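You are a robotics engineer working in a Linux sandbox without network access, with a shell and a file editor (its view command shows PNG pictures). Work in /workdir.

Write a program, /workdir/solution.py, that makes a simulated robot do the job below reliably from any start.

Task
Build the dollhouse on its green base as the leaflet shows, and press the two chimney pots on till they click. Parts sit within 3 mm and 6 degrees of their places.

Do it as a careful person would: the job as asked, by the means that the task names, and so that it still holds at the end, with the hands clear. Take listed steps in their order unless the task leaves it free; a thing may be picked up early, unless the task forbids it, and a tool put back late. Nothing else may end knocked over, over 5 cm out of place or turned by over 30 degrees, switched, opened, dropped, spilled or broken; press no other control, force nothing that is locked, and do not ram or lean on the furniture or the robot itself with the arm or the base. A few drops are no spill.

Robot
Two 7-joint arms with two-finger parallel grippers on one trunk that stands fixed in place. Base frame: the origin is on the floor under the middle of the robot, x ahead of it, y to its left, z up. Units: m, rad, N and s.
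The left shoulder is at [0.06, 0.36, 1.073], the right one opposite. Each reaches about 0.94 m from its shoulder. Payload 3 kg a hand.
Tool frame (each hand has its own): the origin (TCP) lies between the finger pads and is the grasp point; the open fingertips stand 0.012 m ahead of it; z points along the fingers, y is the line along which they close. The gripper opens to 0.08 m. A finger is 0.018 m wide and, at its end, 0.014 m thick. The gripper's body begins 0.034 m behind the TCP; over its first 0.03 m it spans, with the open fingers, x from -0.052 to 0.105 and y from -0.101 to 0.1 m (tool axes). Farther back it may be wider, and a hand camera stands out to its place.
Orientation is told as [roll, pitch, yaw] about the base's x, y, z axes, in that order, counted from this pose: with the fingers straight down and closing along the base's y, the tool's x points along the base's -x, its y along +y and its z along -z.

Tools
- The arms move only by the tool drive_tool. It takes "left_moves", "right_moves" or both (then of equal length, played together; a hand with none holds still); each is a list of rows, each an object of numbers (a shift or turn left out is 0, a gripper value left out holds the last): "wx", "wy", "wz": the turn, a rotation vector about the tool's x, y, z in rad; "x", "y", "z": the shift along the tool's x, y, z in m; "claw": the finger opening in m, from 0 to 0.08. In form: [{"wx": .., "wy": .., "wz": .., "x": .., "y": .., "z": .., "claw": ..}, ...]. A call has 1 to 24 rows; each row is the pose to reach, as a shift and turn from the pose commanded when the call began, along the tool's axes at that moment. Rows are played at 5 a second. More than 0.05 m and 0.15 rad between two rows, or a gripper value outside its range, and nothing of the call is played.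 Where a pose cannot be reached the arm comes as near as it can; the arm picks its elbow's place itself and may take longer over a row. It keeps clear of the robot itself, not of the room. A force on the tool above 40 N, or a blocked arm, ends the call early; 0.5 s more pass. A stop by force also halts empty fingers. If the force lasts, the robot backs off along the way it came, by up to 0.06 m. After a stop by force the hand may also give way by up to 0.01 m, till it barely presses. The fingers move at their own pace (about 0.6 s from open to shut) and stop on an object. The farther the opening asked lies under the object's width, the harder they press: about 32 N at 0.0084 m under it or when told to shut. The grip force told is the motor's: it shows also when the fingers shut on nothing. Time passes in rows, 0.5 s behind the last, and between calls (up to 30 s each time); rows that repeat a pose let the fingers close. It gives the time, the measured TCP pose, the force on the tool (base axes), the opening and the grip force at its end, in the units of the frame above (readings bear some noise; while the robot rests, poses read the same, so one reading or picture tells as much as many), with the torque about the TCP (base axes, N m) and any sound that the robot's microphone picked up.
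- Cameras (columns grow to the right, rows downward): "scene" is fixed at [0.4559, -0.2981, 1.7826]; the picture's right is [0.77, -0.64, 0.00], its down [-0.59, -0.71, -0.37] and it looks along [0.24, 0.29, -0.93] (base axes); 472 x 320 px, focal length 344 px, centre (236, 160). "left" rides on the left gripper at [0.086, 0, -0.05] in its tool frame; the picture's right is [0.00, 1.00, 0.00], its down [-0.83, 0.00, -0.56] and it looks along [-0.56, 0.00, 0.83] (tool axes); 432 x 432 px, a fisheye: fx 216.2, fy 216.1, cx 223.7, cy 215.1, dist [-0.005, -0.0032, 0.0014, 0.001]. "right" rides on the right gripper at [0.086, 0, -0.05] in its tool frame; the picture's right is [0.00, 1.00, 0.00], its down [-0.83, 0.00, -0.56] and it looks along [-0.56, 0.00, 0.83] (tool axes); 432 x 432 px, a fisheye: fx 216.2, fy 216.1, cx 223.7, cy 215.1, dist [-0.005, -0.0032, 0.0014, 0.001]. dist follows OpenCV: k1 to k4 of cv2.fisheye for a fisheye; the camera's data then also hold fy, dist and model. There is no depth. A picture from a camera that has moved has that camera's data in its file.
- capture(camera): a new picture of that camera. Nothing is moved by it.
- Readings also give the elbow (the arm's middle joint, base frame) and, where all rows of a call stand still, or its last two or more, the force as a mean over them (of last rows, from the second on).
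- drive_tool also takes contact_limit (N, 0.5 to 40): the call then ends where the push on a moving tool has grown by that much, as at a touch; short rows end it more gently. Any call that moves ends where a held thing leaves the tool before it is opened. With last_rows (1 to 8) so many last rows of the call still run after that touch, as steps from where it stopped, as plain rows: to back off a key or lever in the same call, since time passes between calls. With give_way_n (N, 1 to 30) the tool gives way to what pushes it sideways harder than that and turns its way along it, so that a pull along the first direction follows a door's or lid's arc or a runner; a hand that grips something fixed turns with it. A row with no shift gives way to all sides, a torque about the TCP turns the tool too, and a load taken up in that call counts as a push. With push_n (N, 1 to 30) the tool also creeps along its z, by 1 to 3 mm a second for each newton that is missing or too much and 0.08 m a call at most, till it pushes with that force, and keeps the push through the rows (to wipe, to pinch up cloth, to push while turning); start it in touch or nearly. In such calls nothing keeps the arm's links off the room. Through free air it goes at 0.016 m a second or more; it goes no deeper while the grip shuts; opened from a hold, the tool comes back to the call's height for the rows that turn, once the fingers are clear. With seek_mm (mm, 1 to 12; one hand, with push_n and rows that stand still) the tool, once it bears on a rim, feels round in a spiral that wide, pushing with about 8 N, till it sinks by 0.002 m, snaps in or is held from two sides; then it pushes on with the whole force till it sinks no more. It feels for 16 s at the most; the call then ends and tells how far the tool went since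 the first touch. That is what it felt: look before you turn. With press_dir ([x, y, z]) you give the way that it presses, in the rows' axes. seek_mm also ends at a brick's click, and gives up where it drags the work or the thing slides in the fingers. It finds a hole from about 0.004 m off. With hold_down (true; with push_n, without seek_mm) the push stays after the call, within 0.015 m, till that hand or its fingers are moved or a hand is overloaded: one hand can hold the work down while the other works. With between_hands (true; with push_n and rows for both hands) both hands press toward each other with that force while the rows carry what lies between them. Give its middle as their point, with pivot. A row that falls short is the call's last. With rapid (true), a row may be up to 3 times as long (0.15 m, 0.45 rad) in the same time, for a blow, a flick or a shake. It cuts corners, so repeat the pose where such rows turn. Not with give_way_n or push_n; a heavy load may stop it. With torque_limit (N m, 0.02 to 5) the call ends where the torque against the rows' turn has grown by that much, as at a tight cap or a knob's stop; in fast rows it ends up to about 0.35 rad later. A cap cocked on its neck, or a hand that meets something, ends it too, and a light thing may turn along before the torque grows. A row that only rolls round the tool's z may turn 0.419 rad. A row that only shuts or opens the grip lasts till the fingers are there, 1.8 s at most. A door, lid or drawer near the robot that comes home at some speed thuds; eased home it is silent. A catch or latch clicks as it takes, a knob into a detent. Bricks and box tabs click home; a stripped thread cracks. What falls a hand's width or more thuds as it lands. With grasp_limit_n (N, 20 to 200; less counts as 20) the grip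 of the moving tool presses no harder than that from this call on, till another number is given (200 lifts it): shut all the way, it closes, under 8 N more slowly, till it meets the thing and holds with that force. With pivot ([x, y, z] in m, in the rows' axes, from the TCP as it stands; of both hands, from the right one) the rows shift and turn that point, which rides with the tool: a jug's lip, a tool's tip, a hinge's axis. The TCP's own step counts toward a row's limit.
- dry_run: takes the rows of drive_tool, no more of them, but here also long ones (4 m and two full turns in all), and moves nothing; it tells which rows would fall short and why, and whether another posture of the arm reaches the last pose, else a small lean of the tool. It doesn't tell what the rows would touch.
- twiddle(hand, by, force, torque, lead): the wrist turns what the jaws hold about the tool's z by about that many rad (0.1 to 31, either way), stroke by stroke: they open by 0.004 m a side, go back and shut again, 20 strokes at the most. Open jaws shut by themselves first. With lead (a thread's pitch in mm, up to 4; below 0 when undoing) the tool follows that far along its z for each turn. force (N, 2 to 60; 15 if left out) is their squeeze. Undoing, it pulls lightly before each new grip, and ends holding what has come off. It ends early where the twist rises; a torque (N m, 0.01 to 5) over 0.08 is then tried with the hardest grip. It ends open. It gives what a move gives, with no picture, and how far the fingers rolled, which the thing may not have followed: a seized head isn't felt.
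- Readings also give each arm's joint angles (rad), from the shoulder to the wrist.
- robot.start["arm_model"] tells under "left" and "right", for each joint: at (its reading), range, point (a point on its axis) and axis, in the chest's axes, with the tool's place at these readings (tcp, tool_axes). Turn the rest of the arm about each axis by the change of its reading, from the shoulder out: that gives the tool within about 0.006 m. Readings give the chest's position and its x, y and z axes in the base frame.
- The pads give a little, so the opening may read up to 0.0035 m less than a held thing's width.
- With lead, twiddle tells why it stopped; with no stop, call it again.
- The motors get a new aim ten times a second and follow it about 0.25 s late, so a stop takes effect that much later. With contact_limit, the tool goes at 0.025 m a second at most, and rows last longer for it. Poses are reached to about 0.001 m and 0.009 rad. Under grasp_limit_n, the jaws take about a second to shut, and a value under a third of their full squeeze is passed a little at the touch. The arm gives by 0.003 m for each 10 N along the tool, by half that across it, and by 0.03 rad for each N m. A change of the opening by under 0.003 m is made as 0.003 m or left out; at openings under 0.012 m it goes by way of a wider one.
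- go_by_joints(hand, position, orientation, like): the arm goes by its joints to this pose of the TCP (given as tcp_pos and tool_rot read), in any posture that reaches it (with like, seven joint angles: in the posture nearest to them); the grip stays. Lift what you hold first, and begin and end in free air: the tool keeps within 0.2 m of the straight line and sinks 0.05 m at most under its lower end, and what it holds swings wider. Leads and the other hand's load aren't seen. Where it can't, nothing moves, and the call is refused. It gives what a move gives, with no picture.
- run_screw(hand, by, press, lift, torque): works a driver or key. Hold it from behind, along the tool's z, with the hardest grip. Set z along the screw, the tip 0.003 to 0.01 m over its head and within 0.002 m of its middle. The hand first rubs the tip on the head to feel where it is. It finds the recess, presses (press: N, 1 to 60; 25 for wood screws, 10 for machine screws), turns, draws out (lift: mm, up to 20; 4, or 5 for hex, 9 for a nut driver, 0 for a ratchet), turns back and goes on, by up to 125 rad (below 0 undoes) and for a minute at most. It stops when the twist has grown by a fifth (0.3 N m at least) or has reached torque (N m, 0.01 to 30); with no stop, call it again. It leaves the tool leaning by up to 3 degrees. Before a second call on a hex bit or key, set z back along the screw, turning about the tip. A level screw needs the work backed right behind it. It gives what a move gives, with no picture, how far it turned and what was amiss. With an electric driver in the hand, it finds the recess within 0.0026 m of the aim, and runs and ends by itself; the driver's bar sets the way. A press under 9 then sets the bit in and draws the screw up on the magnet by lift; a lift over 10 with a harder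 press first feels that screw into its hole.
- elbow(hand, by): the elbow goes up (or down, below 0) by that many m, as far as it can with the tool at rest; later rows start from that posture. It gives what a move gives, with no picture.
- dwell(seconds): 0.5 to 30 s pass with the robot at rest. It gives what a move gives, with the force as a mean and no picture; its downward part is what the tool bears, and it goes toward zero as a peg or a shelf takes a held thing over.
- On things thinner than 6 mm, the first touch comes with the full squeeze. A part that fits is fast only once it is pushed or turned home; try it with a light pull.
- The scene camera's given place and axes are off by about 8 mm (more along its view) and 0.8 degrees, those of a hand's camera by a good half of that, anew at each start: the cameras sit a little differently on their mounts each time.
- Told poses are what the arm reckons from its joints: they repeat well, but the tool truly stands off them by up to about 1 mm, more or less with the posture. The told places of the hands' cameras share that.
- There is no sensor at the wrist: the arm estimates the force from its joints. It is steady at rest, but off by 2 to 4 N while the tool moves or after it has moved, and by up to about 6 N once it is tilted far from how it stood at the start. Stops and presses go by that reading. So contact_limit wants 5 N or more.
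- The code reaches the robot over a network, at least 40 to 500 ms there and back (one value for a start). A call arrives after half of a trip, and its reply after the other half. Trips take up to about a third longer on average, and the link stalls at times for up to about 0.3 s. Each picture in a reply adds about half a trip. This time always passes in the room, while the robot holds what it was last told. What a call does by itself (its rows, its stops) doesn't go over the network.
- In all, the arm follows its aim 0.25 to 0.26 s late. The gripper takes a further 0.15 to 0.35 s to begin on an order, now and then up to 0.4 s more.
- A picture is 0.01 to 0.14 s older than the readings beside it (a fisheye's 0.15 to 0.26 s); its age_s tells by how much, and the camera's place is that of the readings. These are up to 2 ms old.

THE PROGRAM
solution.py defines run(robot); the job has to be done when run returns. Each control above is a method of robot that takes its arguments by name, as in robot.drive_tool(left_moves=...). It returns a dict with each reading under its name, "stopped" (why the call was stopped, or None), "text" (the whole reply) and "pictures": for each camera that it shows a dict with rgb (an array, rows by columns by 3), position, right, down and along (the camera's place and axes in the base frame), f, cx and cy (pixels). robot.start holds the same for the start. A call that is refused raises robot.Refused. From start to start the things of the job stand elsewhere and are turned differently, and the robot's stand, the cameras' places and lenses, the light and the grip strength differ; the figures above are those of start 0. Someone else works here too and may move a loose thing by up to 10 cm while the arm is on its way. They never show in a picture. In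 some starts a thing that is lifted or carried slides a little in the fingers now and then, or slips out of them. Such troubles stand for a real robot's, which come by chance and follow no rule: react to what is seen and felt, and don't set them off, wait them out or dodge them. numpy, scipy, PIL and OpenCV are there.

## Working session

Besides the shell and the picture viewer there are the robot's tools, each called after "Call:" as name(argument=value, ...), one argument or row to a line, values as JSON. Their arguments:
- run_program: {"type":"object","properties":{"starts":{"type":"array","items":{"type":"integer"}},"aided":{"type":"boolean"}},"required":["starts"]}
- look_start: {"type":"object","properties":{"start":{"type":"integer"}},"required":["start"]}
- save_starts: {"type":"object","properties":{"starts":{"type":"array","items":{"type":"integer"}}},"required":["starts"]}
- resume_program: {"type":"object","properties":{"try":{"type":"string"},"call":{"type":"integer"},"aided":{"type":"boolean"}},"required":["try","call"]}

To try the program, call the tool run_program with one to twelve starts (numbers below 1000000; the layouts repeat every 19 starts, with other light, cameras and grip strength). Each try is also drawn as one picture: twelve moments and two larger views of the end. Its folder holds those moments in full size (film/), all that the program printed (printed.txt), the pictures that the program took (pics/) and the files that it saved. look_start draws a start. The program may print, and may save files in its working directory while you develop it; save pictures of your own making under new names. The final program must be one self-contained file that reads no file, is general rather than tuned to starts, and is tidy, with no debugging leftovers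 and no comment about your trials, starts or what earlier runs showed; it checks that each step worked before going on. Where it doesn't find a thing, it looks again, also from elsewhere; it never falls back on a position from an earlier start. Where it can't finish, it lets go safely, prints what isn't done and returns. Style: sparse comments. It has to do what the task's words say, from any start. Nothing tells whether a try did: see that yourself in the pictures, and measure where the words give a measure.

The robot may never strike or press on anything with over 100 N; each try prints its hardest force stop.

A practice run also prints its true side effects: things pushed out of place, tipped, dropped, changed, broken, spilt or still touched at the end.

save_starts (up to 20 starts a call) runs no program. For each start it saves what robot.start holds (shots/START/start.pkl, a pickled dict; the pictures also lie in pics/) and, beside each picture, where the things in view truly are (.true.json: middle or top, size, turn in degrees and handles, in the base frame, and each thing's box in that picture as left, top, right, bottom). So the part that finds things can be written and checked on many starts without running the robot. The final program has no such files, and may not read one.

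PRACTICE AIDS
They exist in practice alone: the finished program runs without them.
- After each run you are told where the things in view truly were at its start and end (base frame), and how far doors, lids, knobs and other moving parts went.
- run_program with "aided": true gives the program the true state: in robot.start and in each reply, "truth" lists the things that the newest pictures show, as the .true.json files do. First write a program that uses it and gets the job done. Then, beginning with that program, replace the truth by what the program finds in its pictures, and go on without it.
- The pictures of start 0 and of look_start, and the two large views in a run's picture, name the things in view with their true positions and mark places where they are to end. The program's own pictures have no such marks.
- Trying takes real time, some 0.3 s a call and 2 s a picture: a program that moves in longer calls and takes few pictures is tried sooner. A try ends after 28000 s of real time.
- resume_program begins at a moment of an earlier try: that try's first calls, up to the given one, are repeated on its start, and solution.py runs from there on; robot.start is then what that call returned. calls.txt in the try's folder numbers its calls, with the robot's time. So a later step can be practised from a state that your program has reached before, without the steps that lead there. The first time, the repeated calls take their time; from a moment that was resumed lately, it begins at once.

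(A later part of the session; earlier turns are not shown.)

Call:
run_program(
  starts=[1100,1101,1102,1103,1104,1105,1106,1107,1108,1109,1110,1111],
)

```text
start 1100: the program ran to its end; ended at 848 s after 323 calls; force stops 0; side effects: house wall00 on the floor; picture: runs/034_start1100/film.png
truly, at the start (base frame, m): house base middle [0.813, -0.033, 0.729], turned -86.0 degrees; staircase middle [0.842, -0.424, 0.764], turned -103.0 degrees; door wall middle [0.84, 0.301, 0.769], turned -90.0 degrees; toy door middle [0.777, 0.403, 0.756], turned -90.0 degrees; toy window middle [0.777, 0.335, 0.746], turned -90.0 degrees; side wall middle [0.644, 0.418, 0.769], turned -4.0 degrees; inner wall middle [0.642, 0.38, 0.769], turned -4.0 degrees; side wall middle [0.639, 0.342, 0.769], turned -4.0 degrees; house floor middle [0.633, 0.066, 0.742], turned -70.0 degrees; window wall middle [0.89, 0.301, 0.769], turned -90.0 degrees; toy window middle [0.777, 0.267, 0.746], turned -90.0 degrees; toy window middle [0.778, 0.199, 0.746], turned -90.0 degrees; side wall middle [0.637, 0.304, 0.769], turned -4.0 degrees; inner wall middle [0.634, 0.266, 0.769], turned -4.0 degrees; side wall middle [0.632, 0.228, 0.769], turned -4.0 degrees; house floor middle [0.814, -0.27, 0.742], turned -93.0 degrees
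truly, at the end (base frame, m): house base middle [0.79, 0.043, 0.729], turned -91.0 degrees; staircase middle [0.788, 0.016, 0.768], turned -90.0 degrees; door wall middle [0.837, 0.042, 0.773], turned -91.0 degrees; toy window middle [0.837, 0.09, 0.865], turned -90.0 degrees; side wall middle [0.112, 0.701, 0.004], turned 130.0 degrees; inner wall middle [0.642, 0.379, 0.769], turned -4.0 degrees; side wall middle [0.786, -0.048, 0.852], turned 0.0 degrees; house floor middle [0.791, 0.043, 0.813], turned -91.0 degrees; window wall middle [0.837, 0.042, 0.852], turned -91.0 degrees; toy window middle [0.836, -0.005, 0.865], turned -91.0 degrees; side wall middle [0.788, 0.134, 0.773], turned 0.0 degrees; inner wall middle [0.787, 0.042, 0.773], turned 0.0 degrees; side wall middle [0.786, -0.049, 0.773], turned 0.0 degrees; house floor middle [0.814, -0.27, 0.742], turned -93.0 degrees; house roof middle [0.669, -0.284, 0.767], turned -94.0 degrees; chimney pot middle [0.706, -0.425, 0.732], turned -70.0 degrees
Not finished: the side wall is not to be found. Parts still to be set: side wall, inner wall, floor, roof, chimney pot, chimney pot

start 1101: the program ran to its end; ended at 1310 s after 580 calls; force stops 0; side effects: none; picture: runs/034_start1101/film.png
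truly, at the start (base frame, m): house base middle [0.822, -0.02, 0.729], turned -77.0 degrees; staircase middle [0.835, -0.459, 0.764], turned -82.0 degrees; door wall middle [0.855, 0.285, 0.769], turned -74.0 degrees; toy door middle [0.766, 0.365, 0.756], turned -74.0 degrees; toy window middle [0.785, 0.3, 0.746], turned -74.0 degrees; side wall middle [0.644, 0.424, 0.769], turned -4.0 degrees; inner wall middle [0.641, 0.386, 0.769], turned -4.0 degrees; side wall middle [0.639, 0.348, 0.769], turned -4.0 degrees; house floor middle [0.645, -0.018, 0.742], turned -79.0 degrees; window wall middle [0.903, 0.3, 0.769], turned -74.0 degrees; toy window middle [0.804, 0.235, 0.746], turned -74.0 degrees; toy window middle [0.823, 0.17, 0.746], turned -74.0 degrees; side wall middle [0.637, 0.31, 0.769], turned -4.0 degrees; inner wall middle [0.634, 0.273, 0.769], turned -4.0 degrees; side wall middle [0.632, 0.235, 0.769], turned -4.0 degrees; house floor middle [0.835, -0.265, 0.742], turned -84.0 degrees
truly, at the end (base frame, m): house base middle [0.787, 0.01, 0.729], turned -89.0 degrees; staircase middle [0.786, -0.017, 0.768], turned -89.0 degrees; door wall middle [0.834, 0.011, 0.773], turned -89.0 degrees; side wall middle [0.783, 0.101, 0.852], turned 1.0 degrees; inner wall middle [0.784, 0.01, 0.852], turned 1.0 degrees; side wall middle [0.785, -0.081, 0.852], turned 1.0 degrees; house floor middle [0.788, 0.01, 0.812], turned -89.0 degrees; side wall middle [0.783, 0.101, 0.773], turned 1.0 degrees; inner wall middle [0.784, 0.01, 0.773], turned 1.0 degrees; side wall middle [0.785, -0.081, 0.773], turned 1.0 degrees; house roof middle [0.783, 0.01, 0.925], turned -89.0 degrees; chimney pot middle [0.784, -0.058, 0.966], turned 132.0 degrees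; chimney pot middle [0.782, 0.078, 0.966], turned 164.0 degrees; wall holder middle [0.638, 0.327, 0.727], turned -94.0 degrees; board rest middle [0.645, -0.264, 0.729], turned -88.0 degrees; pram body middle [0.659, -0.653, 0.745], turned -90.0 degrees
The dollhouse is built and both pots have clicked.

start 1102: the program ran to its end; ended at 1057 s after 425 calls; force stops 0; side effects: none; picture: runs/034_start1102/film.png
truly, at the start (base frame, m): house base middle [0.821, -0.037, 0.729], turned -92.0 degrees; staircase middle [0.894, -0.455, 0.764], turned -87.0 degrees; door wall middle [0.845, 0.292, 0.769], turned -92.0 degrees; toy door middle [0.786, 0.396, 0.756], turned -92.0 degrees; toy window middle [0.784, 0.328, 0.746], turned -92.0 degrees; side wall middle [0.638, 0.399, 0.769], turned 4.0 degrees; inner wall middle [0.64, 0.361, 0.769], turned 4.0 degrees; side wall middle [0.643, 0.323, 0.769], turned 4.0 degrees; house floor middle [0.66, -0.05, 0.742], turned -95.0 degrees; window wall middle [0.895, 0.291, 0.769], turned -92.0 degrees; toy window middle [0.781, 0.261, 0.746], turned -92.0 degrees; toy window middle [0.779, 0.193, 0.746], turned -92.0 degrees; side wall middle [0.645, 0.285, 0.769], turned 4.0 degrees; inner wall middle [0.648, 0.247, 0.769], turned 4.0 degrees; side wall middle [0.65, 0.209, 0.769], turned 4.0 degrees; house floor middle [0.817, -0.265, 0.742], turned -90.0 degrees
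truly, at the end (base frame, m): house base middle [0.794, 0.037, 0.729], turned -94.0 degrees; staircase middle [0.79, 0.01, 0.768], turned -94.0 degrees; door wall middle [0.841, 0.034, 0.773], turned -94.0 degrees; inner wall middle [0.791, 0.037, 0.852], turned -4.0 degrees; side wall middle [0.784, -0.054, 0.852], turned -4.0 degrees; house floor middle [0.795, 0.037, 0.812], turned -94.0 degrees; side wall middle [0.798, 0.128, 0.773], turned -4.0 degrees; inner wall middle [0.791, 0.037, 0.773], turned -4.0 degrees; side wall middle [0.784, -0.053, 0.773], turned -4.0 degrees; house roof middle [0.79, 0.038, 0.925], turned -94.0 degrees; chimney pot middle [0.796, 0.105, 0.966], turned -27.0 degrees; chimney pot middle [0.785, -0.03, 0.966], turned 149.0 degrees; wall holder middle [0.644, 0.302, 0.727], turned -86.0 degrees; board rest middle [0.659, -0.28, 0.729], turned -88.0 degrees; pram body middle [0.659, -0.653, 0.745], turned -90.0 degrees
The dollhouse is built and both pots have clicked.

start 1103: the program ran to its end; ended at 1263 s after 418 calls; force stops 0; side effects: house wall00 on the floor; picture: runs/034_start1103/film.png
truly, at the start (base frame, m): house base middle [0.813, -0.012, 0.729], turned -87.0 degrees; staircase middle [0.891, -0.451, 0.764], turned -126.0 degrees; door wall middle [0.825, 0.273, 0.769], turned -86.0 degrees; toy door middle [0.755, 0.37, 0.756], turned -86.0 degrees; toy window middle [0.759, 0.302, 0.746], turned -86.0 degrees; side wall middle [0.619, 0.43, 0.769], turned 3.0 degrees; inner wall middle [0.621, 0.392, 0.769], turned 3.0 degrees; side wall middle [0.623, 0.354, 0.769], turned 3.0 degrees; house floor middle [0.625, -0.004, 0.742], turned -96.0 degrees; window wall middle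 [0.875, 0.277, 0.769], turned -86.0 degrees; toy window middle [0.764, 0.235, 0.746], turned -86.0 degrees; toy window middle [0.769, 0.167, 0.746], turned -86.0 degrees; side wall middle [0.625, 0.316, 0.769], turned 3.0 degrees; inner wall middle [0.627, 0.278, 0.769], turned 3.0 degrees; side wall middle [0.629, 0.24, 0.769], turned 3.0 degrees; house floor middle [0.83, -0.262, 0.742], turned -87.0 degrees
truly, at the end (base frame, m): house base middle [0.757, 0.009, 0.729], turned -97.0 degrees; staircase middle [0.752, -0.017, 0.768], turned -96.0 degrees; door wall middle [0.804, 0.004, 0.773], turned -97.0 degrees; toy window middle [0.81, 0.051, 0.865], turned -97.0 degrees; inner wall middle [0.622, 0.383, 0.769], turned 3.0 degrees; side wall middle [0.743, -0.08, 0.852], turned -7.0 degrees; house floor middle [0.758, 0.01, 0.812], turned -97.0 degrees; window wall middle [0.804, 0.004, 0.852], turned -97.0 degrees; toy window middle [0.798, -0.044, 0.865], turned -97.0 degrees; side wall middle [0.765, 0.1, 0.773], turned -7.0 degrees; inner wall middle [0.754, 0.01, 0.773], turned -7.0 degrees; side wall middle [0.742, -0.081, 0.773], turned -7.0 degrees; house floor middle [0.83, -0.262, 0.742], turned -87.0 degrees; house roof middle [0.659, -0.263, 0.767], turned -97.0 degrees; chimney pot middle [0.638, -0.429, 0.732], turned -71.0 degrees; chimney pot middle [0.803, -0.466, 0.732], turned -88.0 degrees
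Not finished: the side wall is not to be found. Parts still to be set: side wall, inner wall, floor, roof, chimney pot, chimney pot

start 1104: the program ran to its end; ended at 1483 s after 641 calls; force stops 0; side effects: none; picture: runs/034_start1104/film.png
truly, at the start (base frame, m): house base middle [0.815, -0.023, 0.729], turned -94.0 degrees; staircase middle [0.849, -0.452, 0.764], turned -90.0 degrees; door wall middle [0.835, 0.303, 0.769], turned -93.0 degrees; toy door middle [0.777, 0.408, 0.756], turned -93.0 degrees; toy window middle [0.773, 0.34, 0.746], turned -93.0 degrees; side wall middle [0.621, 0.402, 0.769], turned 14.0 degrees; inner wall middle [0.631, 0.365, 0.769], turned 14.0 degrees; side wall middle [0.64, 0.328, 0.769], turned 14.0 degrees; house floor middle [0.625, 0.03, 0.742], turned -102.0 degrees; window wall middle [0.885, 0.3, 0.769], turned -93.0 degrees; toy window middle [0.77, 0.272, 0.746], turned -93.0 degrees; toy window middle [0.767, 0.204, 0.746], turned -93.0 degrees; side wall middle [0.649, 0.291, 0.769], turned 14.0 degrees; inner wall middle [0.659, 0.254, 0.769], turned 14.0 degrees; side wall middle [0.668, 0.217, 0.769], turned 14.0 degrees; house floor middle [0.821, -0.259, 0.742], turned -86.0 degrees
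truly, at the end (base frame, m): house base middle [0.752, 0.023, 0.729], turned -101.0 degrees; door wall middle [0.798, 0.014, 0.773], turned -101.0 degrees; side wall middle [0.768, 0.113, 0.852], turned -11.0 degrees; inner wall middle [0.749, 0.023, 0.852], turned -11.0 degrees; side wall middle [0.731, -0.066, 0.852], turned -12.0 degrees; house floor middle [0.753, 0.023, 0.812], turned -101.0 degrees; window wall middle [0.798, 0.014, 0.852], turned -101.0 degrees; side wall middle [0.767, 0.112, 0.773], turned -11.0 degrees; inner wall middle [0.749, 0.023, 0.773], turned -11.0 degrees; side wall middle [0.731, -0.066, 0.773], turned -11.0 degrees; house floor middle [0.754, 0.023, 0.891], turned -102.0 degrees; house roof middle [0.75, 0.024, 0.925], turned -102.0 degrees; chimney pot middle [0.763, 0.09, 0.966], turned 121.0 degrees; chimney pot middle [0.68, -0.531, 0.732], turned -58.0 degrees; wall holder middle [0.645, 0.308, 0.727], turned -76.0 degrees; board rest middle [0.681, -0.271, 0.729], turned -90.0 degrees
Not finished: the chimney pot could not be set. Parts still to be set: chimney pot

start 1105: the program ran to its end; ended at 857 s after 446 calls; force stops 0; side effects: none; picture: runs/034_start1105/film.png
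truly, at the start (base frame, m): house base middle [0.804, -0.037, 0.729], turned -91.0 degrees; staircase middle [0.837, -0.437, 0.764], turned -90.0 degrees; door wall middle [0.845, 0.289, 0.769], turned -90.0 degrees; toy door middle [0.782, 0.391, 0.756], turned -90.0 degrees; toy window middle [0.782, 0.323, 0.746], turned -90.0 degrees; side wall middle [0.629, 0.335, 0.769], turned 12.0 degrees; inner wall middle [0.637, 0.298, 0.769], turned 12.0 degrees; side wall middle [0.645, 0.26, 0.769], turned 12.0 degrees; house floor middle [0.618, -0.015, 0.742], turned -97.0 degrees; window wall middle [0.895, 0.289, 0.769], turned -90.0 degrees; toy window middle [0.782, 0.255, 0.746], turned -90.0 degrees; toy window middle [0.782, 0.187, 0.746], turned -90.0 degrees; side wall middle [0.653, 0.223, 0.769], turned 12.0 degrees; inner wall middle [0.661, 0.186, 0.769], turned 12.0 degrees; side wall middle [0.67, 0.149, 0.769], turned 12.0 degrees; house floor middle [0.823, -0.272, 0.742], turned -89.0 degrees
truly, at the end (base frame, m): house base middle [0.751, 0.019, 0.729], turned -97.0 degrees; staircase middle [0.746, -0.008, 0.768], turned -96.0 degrees; door wall middle [0.798, 0.013, 0.773], turned -97.0 degrees; side wall middle [0.76, 0.109, 0.852], turned -7.0 degrees; inner wall middle [0.748, 0.019, 0.852], turned -7.0 degrees; side wall middle [0.737, -0.072, 0.852], turned -7.0 degrees; house floor middle [0.752, 0.018, 0.812], turned -97.0 degrees; window wall middle [0.798, 0.012, 0.852], turned -97.0 degrees; side wall middle [0.76, 0.109, 0.773], turned -7.0 degrees; inner wall middle [0.749, 0.019, 0.773], turned -8.0 degrees; side wall middle [0.737, -0.071, 0.773], turned -7.0 degrees; house floor middle [0.752, 0.018, 0.891], turned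 -97.0 degrees; house roof middle [0.748, 0.019, 0.925], turned -97.0 degrees; chimney pot middle [0.739, -0.049, 0.966], turned -71.0 degrees; chimney pot middle [0.757, 0.086, 0.966], turned -31.0 degrees; board rest middle [0.642, -0.261, 0.729], turned -98.0 degrees
The dollhouse is built and both pots have clicked.

start 1106: the program ran to its end; ended at 1225 s after 494 calls; force stops 0; side effects: none; picture: runs/034_start1106/film.png
truly, at the start (base frame, m): house base middle [0.84, -0.014, 0.729], turned -93.0 degrees; staircase middle [0.946, -0.457, 0.764], turned -126.0 degrees; door wall middle [0.845, 0.294, 0.769], turned -72.0 degrees; toy door middle [0.755, 0.372, 0.756], turned -72.0 degrees; toy window middle [0.775, 0.307, 0.746], turned -72.0 degrees; side wall middle [0.642, 0.393, 0.769], turned -3.0 degrees; inner wall middle [0.64, 0.355, 0.769], turned -3.0 degrees; side wall middle [0.638, 0.317, 0.769], turned -3.0 degrees; house floor middle [0.646, 0.021, 0.742], turned -94.0 degrees; window wall middle [0.893, 0.309, 0.769], turned -72.0 degrees; toy window middle [0.796, 0.243, 0.746], turned -72.0 degrees; toy window middle [0.816, 0.178, 0.746], turned -72.0 degrees; side wall middle [0.636, 0.28, 0.769], turned -3.0 degrees; inner wall middle [0.635, 0.242, 0.769], turned -3.0 degrees; side wall middle [0.633, 0.204, 0.769], turned -3.0 degrees; house floor middle [0.833, -0.258, 0.742], turned -92.0 degrees
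truly, at the end (base frame, m): house base middle [0.775, 0.023, 0.729], turned -97.0 degrees; staircase middle [0.77, -0.004, 0.768], turned -97.0 degrees; door wall middle [0.821, 0.017, 0.773], turned -97.0 degrees; side wall middle [0.783, 0.113, 0.852], turned -7.0 degrees; inner wall middle [0.772, 0.023, 0.852], turned -7.0 degrees; side wall middle [0.762, -0.068, 0.852], turned -6.0 degrees; house floor middle [0.776, 0.022, 0.812], turned -97.0 degrees; window wall middle [0.822, 0.017, 0.852], turned -97.0 degrees; side wall middle [0.782, 0.113, 0.773], turned -6.0 degrees; inner wall middle [0.772, 0.023, 0.773], turned -6.0 degrees; side wall middle [0.761, -0.068, 0.773], turned -7.0 degrees; house floor middle [0.776, 0.023, 0.891], turned -97.0 degrees; house roof middle [0.772, 0.023, 0.925], turned -97.0 degrees; chimney pot middle [0.764, -0.045, 0.966], turned -44.0 degrees; chimney pot middle [0.78, 0.091, 0.966], turned 23.0 degrees; wall holder middle [0.637, 0.294, 0.727], turned -93.0 degrees
The dollhouse is built and both pots have clicked.

start 1107: the program ran to its end; ended at 1038 s after 472 calls; force stops 0; side effects: none; picture: runs/034_start1107/film.png
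truly, at the start (base frame, m): house base middle [0.809, 0.001, 0.729], turned -93.0 degrees; staircase middle [0.839, -0.427, 0.764], turned -81.0 degrees; door wall middle [0.878, 0.273, 0.769], turned -92.0 degrees; toy door middle [0.818, 0.377, 0.756], turned -92.0 degrees; toy window middle [0.816, 0.309, 0.746], turned -92.0 degrees; side wall middle [0.695, 0.373, 0.769], turned -16.0 degrees; inner wall middle [0.684, 0.337, 0.769], turned -16.0 degrees; side wall middle [0.674, 0.3, 0.769], turned -16.0 degrees; house floor middle [0.647, -0.026, 0.742], turned -80.0 degrees; window wall middle [0.928, 0.272, 0.769], turned -92.0 degrees; toy window middle [0.814, 0.241, 0.746], turned -92.0 degrees; toy window middle [0.812, 0.173, 0.746], turned -92.0 degrees; side wall middle [0.663, 0.264, 0.769], turned -16.0 degrees; inner wall middle [0.653, 0.227, 0.769], turned -16.0 degrees; side wall middle [0.642, 0.191, 0.769], turned -16.0 degrees; house floor middle [0.829, -0.264, 0.742], turned -98.0 degrees
truly, at the end (base frame, m): house base middle [0.789, 0.02, 0.729], turned -94.0 degrees; staircase middle [0.785, -0.006, 0.768], turned -93.0 degrees; door wall middle [0.836, 0.017, 0.773], turned -94.0 degrees; side wall middle [0.793, 0.111, 0.852], turned -4.0 degrees; inner wall middle [0.786, 0.02, 0.852], turned -4.0 degrees; side wall middle [0.779, -0.071, 0.852], turned -4.0 degrees; house floor middle [0.79, 0.02, 0.812], turned -94.0 degrees; side wall middle [0.793, 0.111, 0.773], turned -4.0 degrees; inner wall middle [0.787, 0.02, 0.773], turned -4.0 degrees; side wall middle [0.78, -0.07, 0.773], turned -4.0 degrees; house roof middle [0.786, 0.02, 0.925], turned -94.0 degrees; chimney pot middle [0.707, -0.031, 0.728], turned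 178.0 degrees; chimney pot middle [0.791, 0.088, 0.966], turned 15.0 degrees; board rest middle [0.666, -0.276, 0.729], turned -97.0 degrees; wall holder middle [0.668, 0.28, 0.727], turned -106.0 degrees; pram body middle [0.659, -0.653, 0.745], turned -90.0 degrees
Not finished: no grasp on the chimney pot is in reach. Parts still to be set: chimney pot

start 1108: the program ran to its end; ended at 900 s after 411 calls; force stops 0; side effects: none; picture: runs/034_start1108/film.png
truly, at the start (base frame, m): house base middle [0.828, -0.022, 0.729], turned -96.0 degrees; staircase middle [0.845, -0.43, 0.764], turned -98.0 degrees; door wall middle [0.839, 0.283, 0.769], turned -96.0 degrees; toy door middle [0.787, 0.391, 0.756], turned -96.0 degrees; toy window middle [0.78, 0.324, 0.746], turned -96.0 degrees; side wall middle [0.636, 0.367, 0.769], turned 1.0 degrees; inner wall middle [0.636, 0.329, 0.769], turned 1.0 degrees; side wall middle [0.636, 0.291, 0.769], turned 1.0 degrees; house floor middle [0.645, -0.002, 0.742], turned -100.0 degrees; window wall middle [0.889, 0.279, 0.769], turned -96.0 degrees; toy window middle [0.773, 0.256, 0.746], turned -96.0 degrees; toy window middle [0.767, 0.188, 0.746], turned -96.0 degrees; side wall middle [0.637, 0.253, 0.769], turned 1.0 degrees; inner wall middle [0.637, 0.215, 0.769], turned 1.0 degrees; side wall middle [0.638, 0.177, 0.769], turned 1.0 degrees; house floor middle [0.826, -0.273, 0.742], turned -90.0 degrees
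truly, at the end (base frame, m): house base middle [0.78, 0.027, 0.729], turned -100.0 degrees; door wall middle [0.826, 0.019, 0.773], turned -100.0 degrees; side wall middle [0.792, 0.117, 0.852], turned -10.0 degrees; inner wall middle [0.777, 0.027, 0.852], turned -10.0 degrees; side wall middle [0.761, -0.063, 0.852], turned -9.0 degrees; house floor middle [0.781, 0.026, 0.812], turned -100.0 degrees; side wall middle [0.792, 0.117, 0.773], turned -9.0 degrees; inner wall middle [0.777, 0.027, 0.773], turned -9.0 degrees; side wall middle [0.761, -0.063, 0.773], turned -10.0 degrees; house floor middle [0.781, 0.027, 0.891], turned -100.0 degrees; house roof middle [0.777, 0.027, 0.925], turned -100.0 degrees; chimney pot middle [0.765, -0.04, 0.966], turned -92.0 degrees; chimney pot middle [0.788, 0.094, 0.966], turned 58.0 degrees; wall holder middle [0.637, 0.27, 0.727], turned -89.0 degrees; board rest middle [0.648, -0.255, 0.729], turned -103.0 degrees; pram body middle [0.659, -0.653, 0.745], turned -90.0 degrees
The dollhouse is built and both pots have clicked.

start 1109: the program ran to its end; ended at 998 s after 451 calls; force stops 0; side effects: none; picture: runs/034_start1109/film.png
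truly, at the start (base frame, m): house base middle [0.814, -0.003, 0.729], turned -99.0 degrees; staircase middle [0.855, -0.4, 0.764], turned -89.0 degrees; door wall middle [0.849, 0.293, 0.769], turned -89.0 degrees; toy door middle [0.784, 0.394, 0.756], turned -89.0 degrees; toy window middle [0.786, 0.326, 0.746], turned -89.0 degrees; side wall middle [0.624, 0.407, 0.769], turned 16.0 degrees; inner wall middle [0.634, 0.37, 0.769], turned 16.0 degrees; side wall middle [0.645, 0.334, 0.769], turned 16.0 degrees; house floor middle [0.63, 0.041, 0.742], turned -89.0 degrees; window wall middle [0.899, 0.294, 0.769], turned -89.0 degrees; toy window middle [0.787, 0.258, 0.746], turned -89.0 degrees; toy window middle [0.788, 0.19, 0.746], turned -89.0 degrees; side wall middle [0.655, 0.297, 0.769], turned 16.0 degrees; inner wall middle [0.666, 0.261, 0.769], turned 16.0 degrees; side wall middle [0.676, 0.224, 0.769], turned 16.0 degrees; house floor middle [0.813, -0.239, 0.742], turned -90.0 degrees
truly, at the end (base frame, m): house base middle [0.77, 0.025, 0.729], turned -99.0 degrees; staircase middle [0.764, -0.001, 0.768], turned -98.0 degrees; door wall middle [0.816, 0.018, 0.773], turned -99.0 degrees; side wall middle [0.781, 0.115, 0.852], turned -8.0 degrees; inner wall middle [0.767, 0.026, 0.852], turned -8.0 degrees; side wall middle [0.753, -0.064, 0.852], turned -9.0 degrees; house floor middle [0.771, 0.025, 0.812], turned -99.0 degrees; window wall middle [0.816, 0.018, 0.852], turned -99.0 degrees; side wall middle [0.78, 0.116, 0.773], turned -9.0 degrees; inner wall middle [0.766, 0.026, 0.773], turned -9.0 degrees; side wall middle [0.753, -0.064, 0.773], turned -9.0 degrees; house floor middle [0.771, 0.025, 0.891], turned -99.0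 degrees; house roof middle [0.767, 0.025, 0.925], turned -99.0 degrees; chimney pot middle [0.757, -0.042, 0.966], turned -65.0 degrees; chimney pot middle [0.777, 0.093, 0.966], turned 1.0 degrees; wall holder middle [0.652, 0.312, 0.727], turned -73.0 degrees
The dollhouse is built and both pots have clicked.

start 1110: the program ran to its end; ended at 1063 s after 480 calls; force stops 0; side effects: none; picture: runs/034_start1110/film.png
truly, at the start (base frame, m): house base middle [0.812, -0.003, 0.729], turned -93.0 degrees; staircase middle [0.84, -0.41, 0.764], turned -99.0 degrees; door wall middle [0.839, 0.31, 0.769], turned -89.0 degrees; toy door middle [0.775, 0.412, 0.756], turned -89.0 degrees; toy window middle [0.776, 0.344, 0.746], turned -89.0 degrees; side wall middle [0.626, 0.346, 0.769], turned -1.0 degrees; inner wall middle [0.625, 0.308, 0.769], turned -1.0 degrees; side wall middle [0.625, 0.27, 0.769], turned -1.0 degrees; house floor middle [0.652, 0.003, 0.742], turned -81.0 degrees; window wall middle [0.889, 0.311, 0.769], turned -89.0 degrees; toy window middle [0.777, 0.276, 0.746], turned -89.0 degrees; toy window middle [0.778, 0.208, 0.746], turned -89.0 degrees; side wall middle [0.624, 0.232, 0.769], turned -1.0 degrees; inner wall middle [0.624, 0.194, 0.769], turned -1.0 degrees; side wall middle [0.623, 0.156, 0.769], turned -1.0 degrees; house floor middle [0.83, -0.259, 0.742], turned -95.0 degrees
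truly, at the end (base frame, m): house base middle [0.781, 0.046, 0.729], turned -86.0 degrees; staircase middle [0.781, 0.019, 0.768], turned -85.0 degrees; door wall middle [0.828, 0.05, 0.773], turned -86.0 degrees; side wall middle [0.772, 0.137, 0.852], turned 4.0 degrees; inner wall middle [0.778, 0.047, 0.852], turned 4.0 degrees; side wall middle [0.783, -0.044, 0.852], turned 4.0 degrees; house floor middle [0.782, 0.047, 0.812], turned -86.0 degrees; side wall middle [0.772, 0.137, 0.773], turned 4.0 degrees; inner wall middle [0.778, 0.046, 0.773], turned -176.0 degrees; side wall middle [0.784, -0.045, 0.773], turned 4.0 degrees; house roof middle [0.777, 0.046, 0.925], turned -87.0 degrees; chimney pot middle [0.781, -0.022, 0.966], turned 130.0 degrees; chimney pot middle [0.774, 0.114, 0.966], turned 46.0 degrees; wall holder middle [0.629, 0.244, 0.727], turned -89.0 degrees; board rest middle [0.669, -0.277, 0.729], turned -95.0 degrees; pram body middle [0.659, -0.653, 0.745], turned -90.0 degrees
The dollhouse is built and both pots have clicked.

start 1111: the program ran to its end; ended at 1039 s after 431 calls; force stops 0; side effects: none; picture: runs/034_start1111/film.png
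truly, at the start (base frame, m): house base middle [0.849, -0.018, 0.729], turned -92.0 degrees; staircase middle [0.883, -0.455, 0.764], turned -66.0 degrees; door wall middle [0.838, 0.287, 0.769], turned -101.0 degrees; toy door middle [0.796, 0.4, 0.756], turned -101.0 degrees; toy window middle [0.783, 0.333, 0.746], turned -101.0 degrees; side wall middle [0.64, 0.429, 0.769], turned -4.0 degrees; inner wall middle [0.637, 0.391, 0.769], turned -4.0 degrees; side wall middle [0.634, 0.353, 0.769], turned -4.0 degrees; house floor middle [0.628, 0.042, 0.742], turned -79.0 degrees; window wall middle [0.887, 0.277, 0.769], turned -101.0 degrees; toy window middle [0.769, 0.266, 0.746], turned -101.0 degrees; toy window middle [0.756, 0.199, 0.746], turned -101.0 degrees; side wall middle [0.631, 0.315, 0.769], turned -4.0 degrees; inner wall middle [0.628, 0.277, 0.769], turned -4.0 degrees; side wall middle [0.625, 0.24, 0.769], turned -4.0 degrees; house floor middle [0.832, -0.25, 0.742], turned -89.0 degrees
truly, at the end (base frame, m): house base middle [0.777, 0.028, 0.729], turned -94.0 degrees; staircase middle [0.774, 0.001, 0.768], turned -93.0 degrees; door wall middle [0.824, 0.025, 0.773], turned -94.0 degrees; side wall middle [0.781, 0.12, 0.852], turned -4.0 degrees; inner wall middle [0.775, 0.029, 0.852], turned -4.0 degrees; side wall middle [0.769, -0.062, 0.852], turned -4.0 degrees; house floor middle [0.779, 0.029, 0.812], turned -94.0 degrees; side wall middle [0.781, 0.119, 0.773], turned -4.0 degrees; inner wall middle [0.775, 0.029, 0.773], turned -4.0 degrees; side wall middle [0.769, -0.062, 0.773], turned -4.0 degrees; house roof middle [0.775, 0.03, 0.925], turned -94.0 degrees; chimney pot middle [0.77, -0.038, 0.966], turned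 -91.0 degrees; chimney pot middle [0.78, 0.098, 0.966], turned 69.0 degrees; wall holder middle [0.632, 0.332, 0.727], turned -94.0 degrees; board rest middle [0.68, -0.237, 0.729], turned -94.0 degrees; pram body middle [0.659, -0.653, 0.745], turned -90.0 degrees
The dollhouse is built and both pots have clicked.
```

```bash
cd /workdir; for s in 00 01 02 03 04 05 06 07 08 09 10 11; do echo "--- 11$s"; grep -E 'DROP|LEAN|NUDGE|KNOCK|END|SLID|CANNOT|NOT ALIGNED|DRAG|UNREACH|MISS|LAY DOWN|moved by' runs/034_start11$s/log.txt | cut -c1-175 | head -24; done
```

```text
--- 1100
  600 c271 v84 DROP 19 side wall hand [0.628 0.418 0.906] rest [0.644 0.417 0.768]
  816 c318 v104 END Trouble('the side wall is not to be found')
--- 1101
  190 c82 v28 DROP 10 door wall hand [0.857 0.286 0.907] rest [0.855 0.285 0.769]
  332 c138 v46 see base 0.75/207 [-0.4 0.3 0.5|2 -2 1] held 0.36/85 [1.8 -0.4 2.0|0 -7 0] SLID 0.57/92 [-8.5 0.6 9.2|-1 19 -1]
  332 c138 v46   CANNOT SET
 1037 c474 v150 DROP 3 roof hand [0.783 0.01  0.989] rest [ 0.644 -0.264  0.772]
--- 1102
--- 1103
  182 c63 v23   found base moved by [5. 1.]
  348 c121 v41 DROP 13 window hand [0.768 0.167 0.79 ] rest [0.769 0.167 0.745]
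  995 c360 v112 DROP 19 side wall hand [0.602 0.429 0.902] rest [0.618 0.429 0.769]
 1016 c369 v116   KNOCKED inner wall
 1221 c407 v132 END Trouble('the side wall is not to be found')
--- 1104
  893 c392 v124   MISS False [-0.7 -0.0 1.1|0 -4 -1]
  919 c403 v128   found chimney pot moved by [-47. -82.]
  934 c410 v130   MISS True [6.2 -0.4 -34.2|-6 0 5]
  960 c421 v134   found chimney pot moved by [0. 1.]
  975 c428 v136   MISS True [5.7 0.4 -34.4|-3 5 3]
 1000 c439 v140   found chimney pot moved by [-0.  1.]
 1015 c446 v142   MISS True [6.0 -0.6 -34.1|-3 -1 2]
 1041 c457 v146   found chimney pot moved by [0. 1.]
 1056 c464 v148   MISS True [5.8 0.6 -34.2|-1 3 4]
 1082 c475 v152   found chimney pot moved by [0. 1.]
 1097 c482 v154   MISS True [6.3 0.4 -34.3|-4 -4 1]
 1123 c493 v158   found chimney pot moved by [0. 0.]
 1136 c499 v160   MISS True [6.5 -0.3 -34.2|4 1 -3]
 1170 c511 v164   found chimney pot moved by [-0. -1.]
 1183 c517 v166   MISS True [6.0 -0.3 -34.2|4 5 -2]
 1216 c529 v170   found chimney pot moved by [-0. -1.]
 1230 c535 v172   MISS True [5.7 -0.1 -34.2|2 -11 1]
 1263 c547 v176   found chimney pot moved by [-0. -1.]
 1277 c553 v178   MISS True [5.9 1.1 -34.1|3 3 3]
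 1309 c565 v182   found chimney pot moved by [-0. -0.]
 1324 c572 v184   MISS True [6.5 0.9 -33.8|-7 1 0]
 1350 c583 v188   found chimney pot moved by [0. 0.]
 1365 c590 v190   MISS True [6.1 -0.9 -34.2|2 0 2]
 1390 c601 v194   found chimney pot moved by [0. 0.]
--- 1105
--- 1106
  464 c188 v60   LEANS door wall 0.86/16
  464 c188 v60   NUDGE door wall right [ 1.  -0.1 -0. ] cost 1.8
  970 c396 v124   LEANS window wall 0.72/22
  970 c396 v124   NUDGE window wall right [ 1.  -0.1 -0. ] cost 1.4
--- 1107
  770 c387 v127   MISS False [-0.0 0.1 0.2|3 2 3]
  798 c399 v131   found chimney pot moved by [86. 50.]
  898 c440 v142 DROP 8 chimney pot hand [ 0.764 -0.097  1.016] rest [ 0.67  -0.434  0.732]
  922 c451 v146   DRAG left [ 0. 20.  0.] cost 8.0 lean 34 [ 0.703 -0.034  0.753]
  999 c468 v150 END Trouble('no grasp on the chimney pot is in reach')
--- 1108
--- 1109
  122 c45 v16 DROP 9 staircase hand [ 0.828 -0.032  0.872] rest [ 0.856 -0.4    0.764]
  887 c398 v123   MISS False [-0.5 -0.7 -0.0|3 2 -3]
  915 c409 v127   found chimney pot moved by [-2. 53.]
--- 1110
  338 c159 v51 DROP 20 inner wall hand [0.676 0.126 0.91 ] rest [0.624 0.191 0.768]
  699 c310 v100   found short rack moved by [4. 2.]
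--- 1111
```

```bash
cd /workdir && grep -v -E 'dry' runs/034_start1104/log.txt | sed -n '/#### step 17/,$p' | head -40 | cut -c1-200; echo; grep -v -E 'dry' runs/034_start1107/log.txt | sed -n '/#### step 16/,$p' | cut -c1-200
```

```text
  874 c386 v122 #### step 17 cpu 138
  883 c387 v122 == chimney pot right lean 10 cost 0.5
  886 c389 v123 see chimney pot 0.72/28 [-0.2 -0.4 -0.1|-0 -0 0]
  893 c392 v124 see chimney pot 0.05/56 [0.7 1.0 -0.0|-0 0 0]
  893 c392 v124   MISS False [-0.7 -0.0 1.1|0 -4 -1]
  919 c403 v128 find chimney pot [(0.81, 0.43), (0.03, 0.43)]
  919 c403 v128   found chimney pot moved by [-47. -82.]
  919 c403 v128 == chimney pot right lean 10 cost 0.5
  928 c406 v129 see chimney pot 0.71/28 [-0.1 -0.4 -0.2|0 -0 -0]
  933 c408 v129   STOP stopped in row 14 (right hand): touch [-0.3  3.4  3. ]
  934 c409 v129   STOP stopped in row 2 (right hand): touch [-0.4  3.   8. ]
  934 c410 v130 see chimney pot 0.76/45 [-0.1 -0.1 0.0|-0 0 -0]
  934 c410 v130   MISS True [6.2 -0.4 -34.2|-6 0 5]
  960 c421 v134 find chimney pot [(0.82, 0.42), (0.82, 0.42)]
  960 c421 v134   found chimney pot moved by [0. 1.]
  960 c421 v134 == chimney pot right lean 10 cost 0.5
  968 c424 v135 see chimney pot 0.71/28 [-0.0 -0.6 -0.2|-0 -0 -0]
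  973 c426 v135   STOP stopped in row 13 (right hand): touch [0.5 2.6 2.8]
  975 c427 v135   STOP stopped in row 3 (right hand): touch [0.1 1.2 1.8]
  975 c428 v136 see chimney pot 0.78/45 [0.6 -0.3 0.1|-0 -0 0]
  975 c428 v136   MISS True [5.7 0.4 -34.4|-3 5 3]
 1000 c439 v140 find chimney pot [(0.83, 0.44), (0.82, 0.44)]
 1000 c439 v140   found chimney pot moved by [-0.  1.]
 1000 c439 v140 == chimney pot right lean 10 cost 0.5
 1009 c442 v141 see chimney pot 0.73/28 [-0.3 -0.3 -0.2|0 -0 -0]
 1014 c444 v141   STOP stopped in row 13 (right hand): touch [2.2 0.6 2. ]
 1015 c445 v141   STOP stopped in row 3 (right hand): touch [2.2 0.6 2.1]
 1015 c446 v142 see chimney pot 0.79/44 [-0.1 -0.2 0.0|-0 0 -0]
 1015 c446 v142   MISS True [6.0 -0.6 -34.1|-3 -1 2]
 1041 c457 v146 find chimney pot [(0.82, 0.42), (0.82, 0.42)]
 1041 c457 v146   found chimney pot moved by [0. 1.]
 1041 c457 v146 == chimney pot right lean 10 cost 0.5
 1050 c460 v147 see chimney pot 0.73/27 [-0.1 -0.5 -0.2|-0 -0 0]
 1055 c462 v147   STOP stopped in row 13 (right hand): touch [-5.3  3.8 11.6]
 1056 c463 v147   STOP stopped in row 2 (right hand): touch [0.2 3.  3. ]
 1056 c464 v148 see chimney pot 0.80/44 [0.1 -0.2 0.0|0 0 1]
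 1056 c464 v148   MISS True [5.8 0.6 -34.2|-1 3 4]
 1082 c475 v152 find chimney pot [(0.82, 0.43), (0.82, 0.43)]
 1082 c475 v152   found chimney pot moved by [0. 1.]
 1082 c475 v152 == chimney pot right lean 10 cost 0.5

  754 c381 v125 #### step 16 cpu 143
  754 c381 v125 == chimney pot right lean 25 cost 1.8
  764 c384 v126 see chimney pot 0.87/23 [-0.0 0.3 -0.3|-0 0 -0]
  770 c387 v127 see chimney pot 0.03/59 [0.5 0.4 -0.0|0 -0 0]
  770 c387 v127   MISS False [-0.0 0.1 0.2|3 2 3]
  798 c399 v131 find chimney pot [(0.81, 0.51), (0.01, 0.51)]
  798 c399 v131   found chimney pot moved by [86. 50.]
  798 c399 v131 == chimney pot right lean 25 cost 1.8
  803 c401 v132 see chimney pot 0.83/24 [-0.1 0.5 -0.1|-0 -0 0]
  808 c404 v133 see chimney pot 0.78/57 [0.2 -0.6 0.5|1 0 2]
  810 c405 v133   grip 15.4 [0.5 -0.6 0.4|-4 -2 -2]
  819 c409 v134 see base 0.75/202 [-0.1 0.5 0.1|1 1 -0] held 0.77/36 [-1.2 0.6 -0.2|-0 -5 -0]
  825 c413 v135 see base 0.80/164 [-0.4 0.1 0.2|0 1 2] held 0.75/36 [-1.0 0.4 -0.1|-0 -5 -0]
  825 c413 v135   off [0.2 0.1 12.6|-6 -8 -2]
  828 c414 v135   height 1.0 [ 1.5 -0.2  3.5]
  829 c415 v135   TEXT heard: snap
  829 c415 v135   press True [ 0.7 -0.3  7.4]
  833 c418 v136 see base 0.78/206 [0.2 -0.6 -0.1|-3 -1 -1]
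  833 c418 v136   check 0.76 [1.2 -0.1 2.4|-3 4 -0]
  863 c429 v140   RECHECK 0.77 [0.2 -0.3 1.0|-4 -1 0]
  863 c429 v140 #### step 17 cpu 155
  872 c430 v140 == chimney pot right lean 15 cost 0.6
  880 c433 v141 see chimney pot 0.84/27 [0.5 0.1 -0.3|-0 0 -0]
  886 c436 v142 see chimney pot 0.77/60 [0.1 0.8 0.0|-0 -0 6]
  888 c437 v142   grip 15.6 [0.3 0.9 -0.7|-1 2 -8]
  898 c440 v142   STOP stopped in row 13 (right hand): the held thing left the tool [ 0.6 -0.5  0.1]
  898 c440 v142   TEXT heard: thud
  898 c440 v142 DROP 8 chimney pot hand [ 0.764 -0.097  1.016] rest [ 0.67  -0.434  0.732]
  922 c451 v146    guess 0.62 [ 0.705 -0.033  0.733] [-0. -0.  1.] True
  922 c451 v146    guess 0.47 [ 0.704 -0.038  0.762] [ 0.1 -0.2 -1. ] True
  922 c451 v146   track chimney pot 0.63 [ 0.705 -0.03   0.731] up [ 0.71 -0.52 -0.48]
  922 c451 v146   root base 0.77/967 [0.7 -0.1 0.1|-0 2 -1]
  922 c451 v146 
  922 c451 v146   DRAG left [ 0. 20.  0.] cost 8.0 lean 34 [ 0.703 -0.034  0.753]
  967 c455 v146   STOP stopped in row 7 (left hand): touch [-1.4 -0.3  0.5]
  968 c456 v146   STOP stopped in row 3 (left hand): touch [-1.9 -0.5  2.4]
  999 c468 v150   root base 0.73/1594 [0.2 -0.2 0.0|-4 -1 2]
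  999 c468 v150    guess 0.59 [ 0.706 -0.033  0.731] [-0.1 -0.1  1. ] True
  999 c468 v150   track chimney pot 0.64 [ 0.706 -0.033  0.729] up [-0.76 -0.1  -0.64]
  999 c468 v150   root base 0.73/1592 [0.0 0.0 -0.0|0 -0 0]
  999 c468 v150 END Trouble('no grasp on the chimney pot is in reach')
```

View /workdir/runs/034_start1104/film.png

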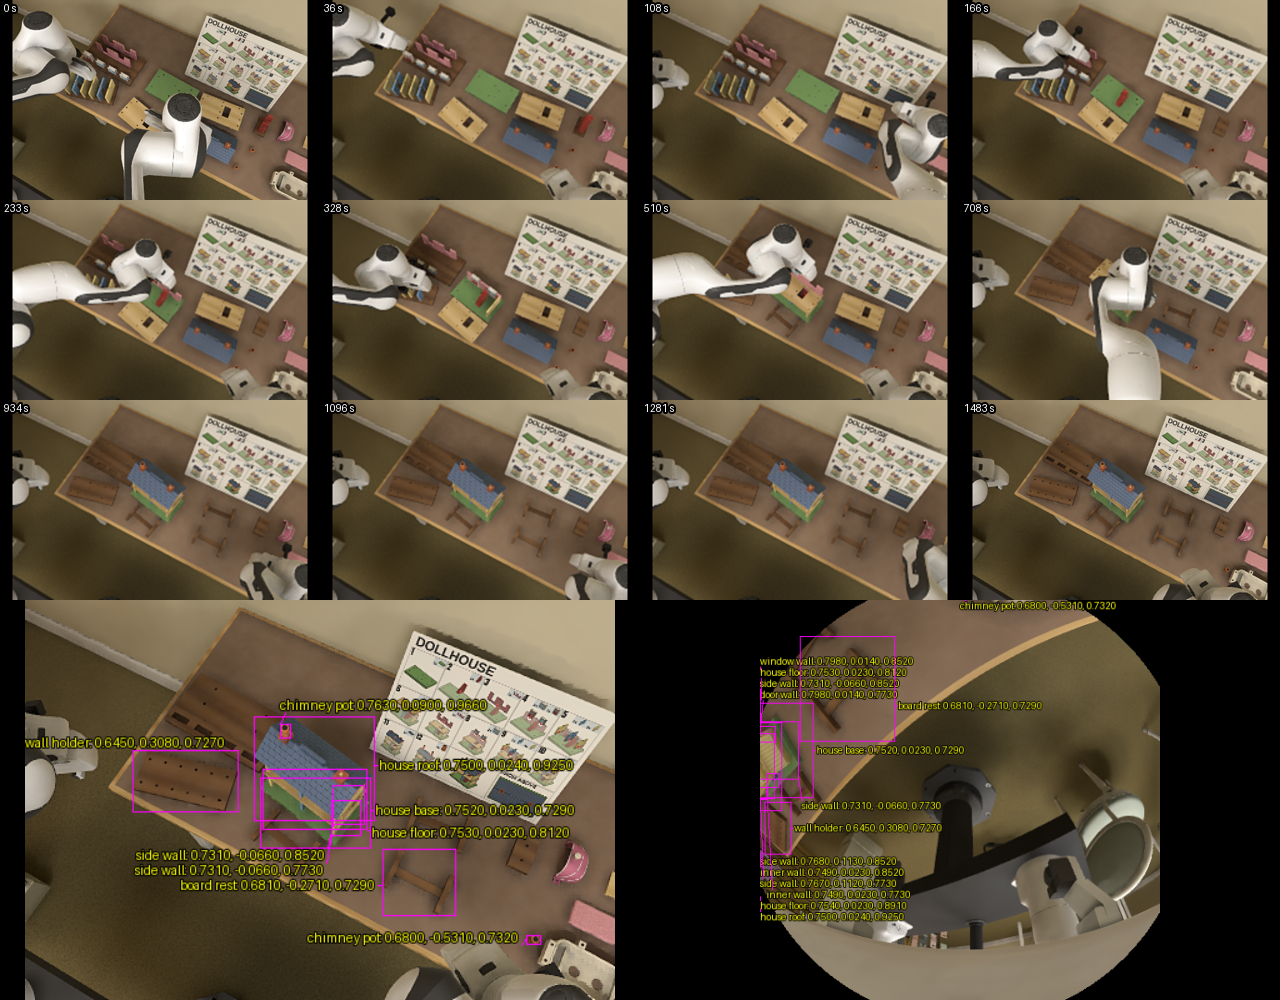

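```bash
cd /workdir/dev && python rec.py 034_start1104 s2 raw 125 126 127 128 129 130 && cp ../v/a.png ../v/b.png && python rec.py 034_start1107 s2 143 144 145 146 147 148
```

```text
(no output)
```

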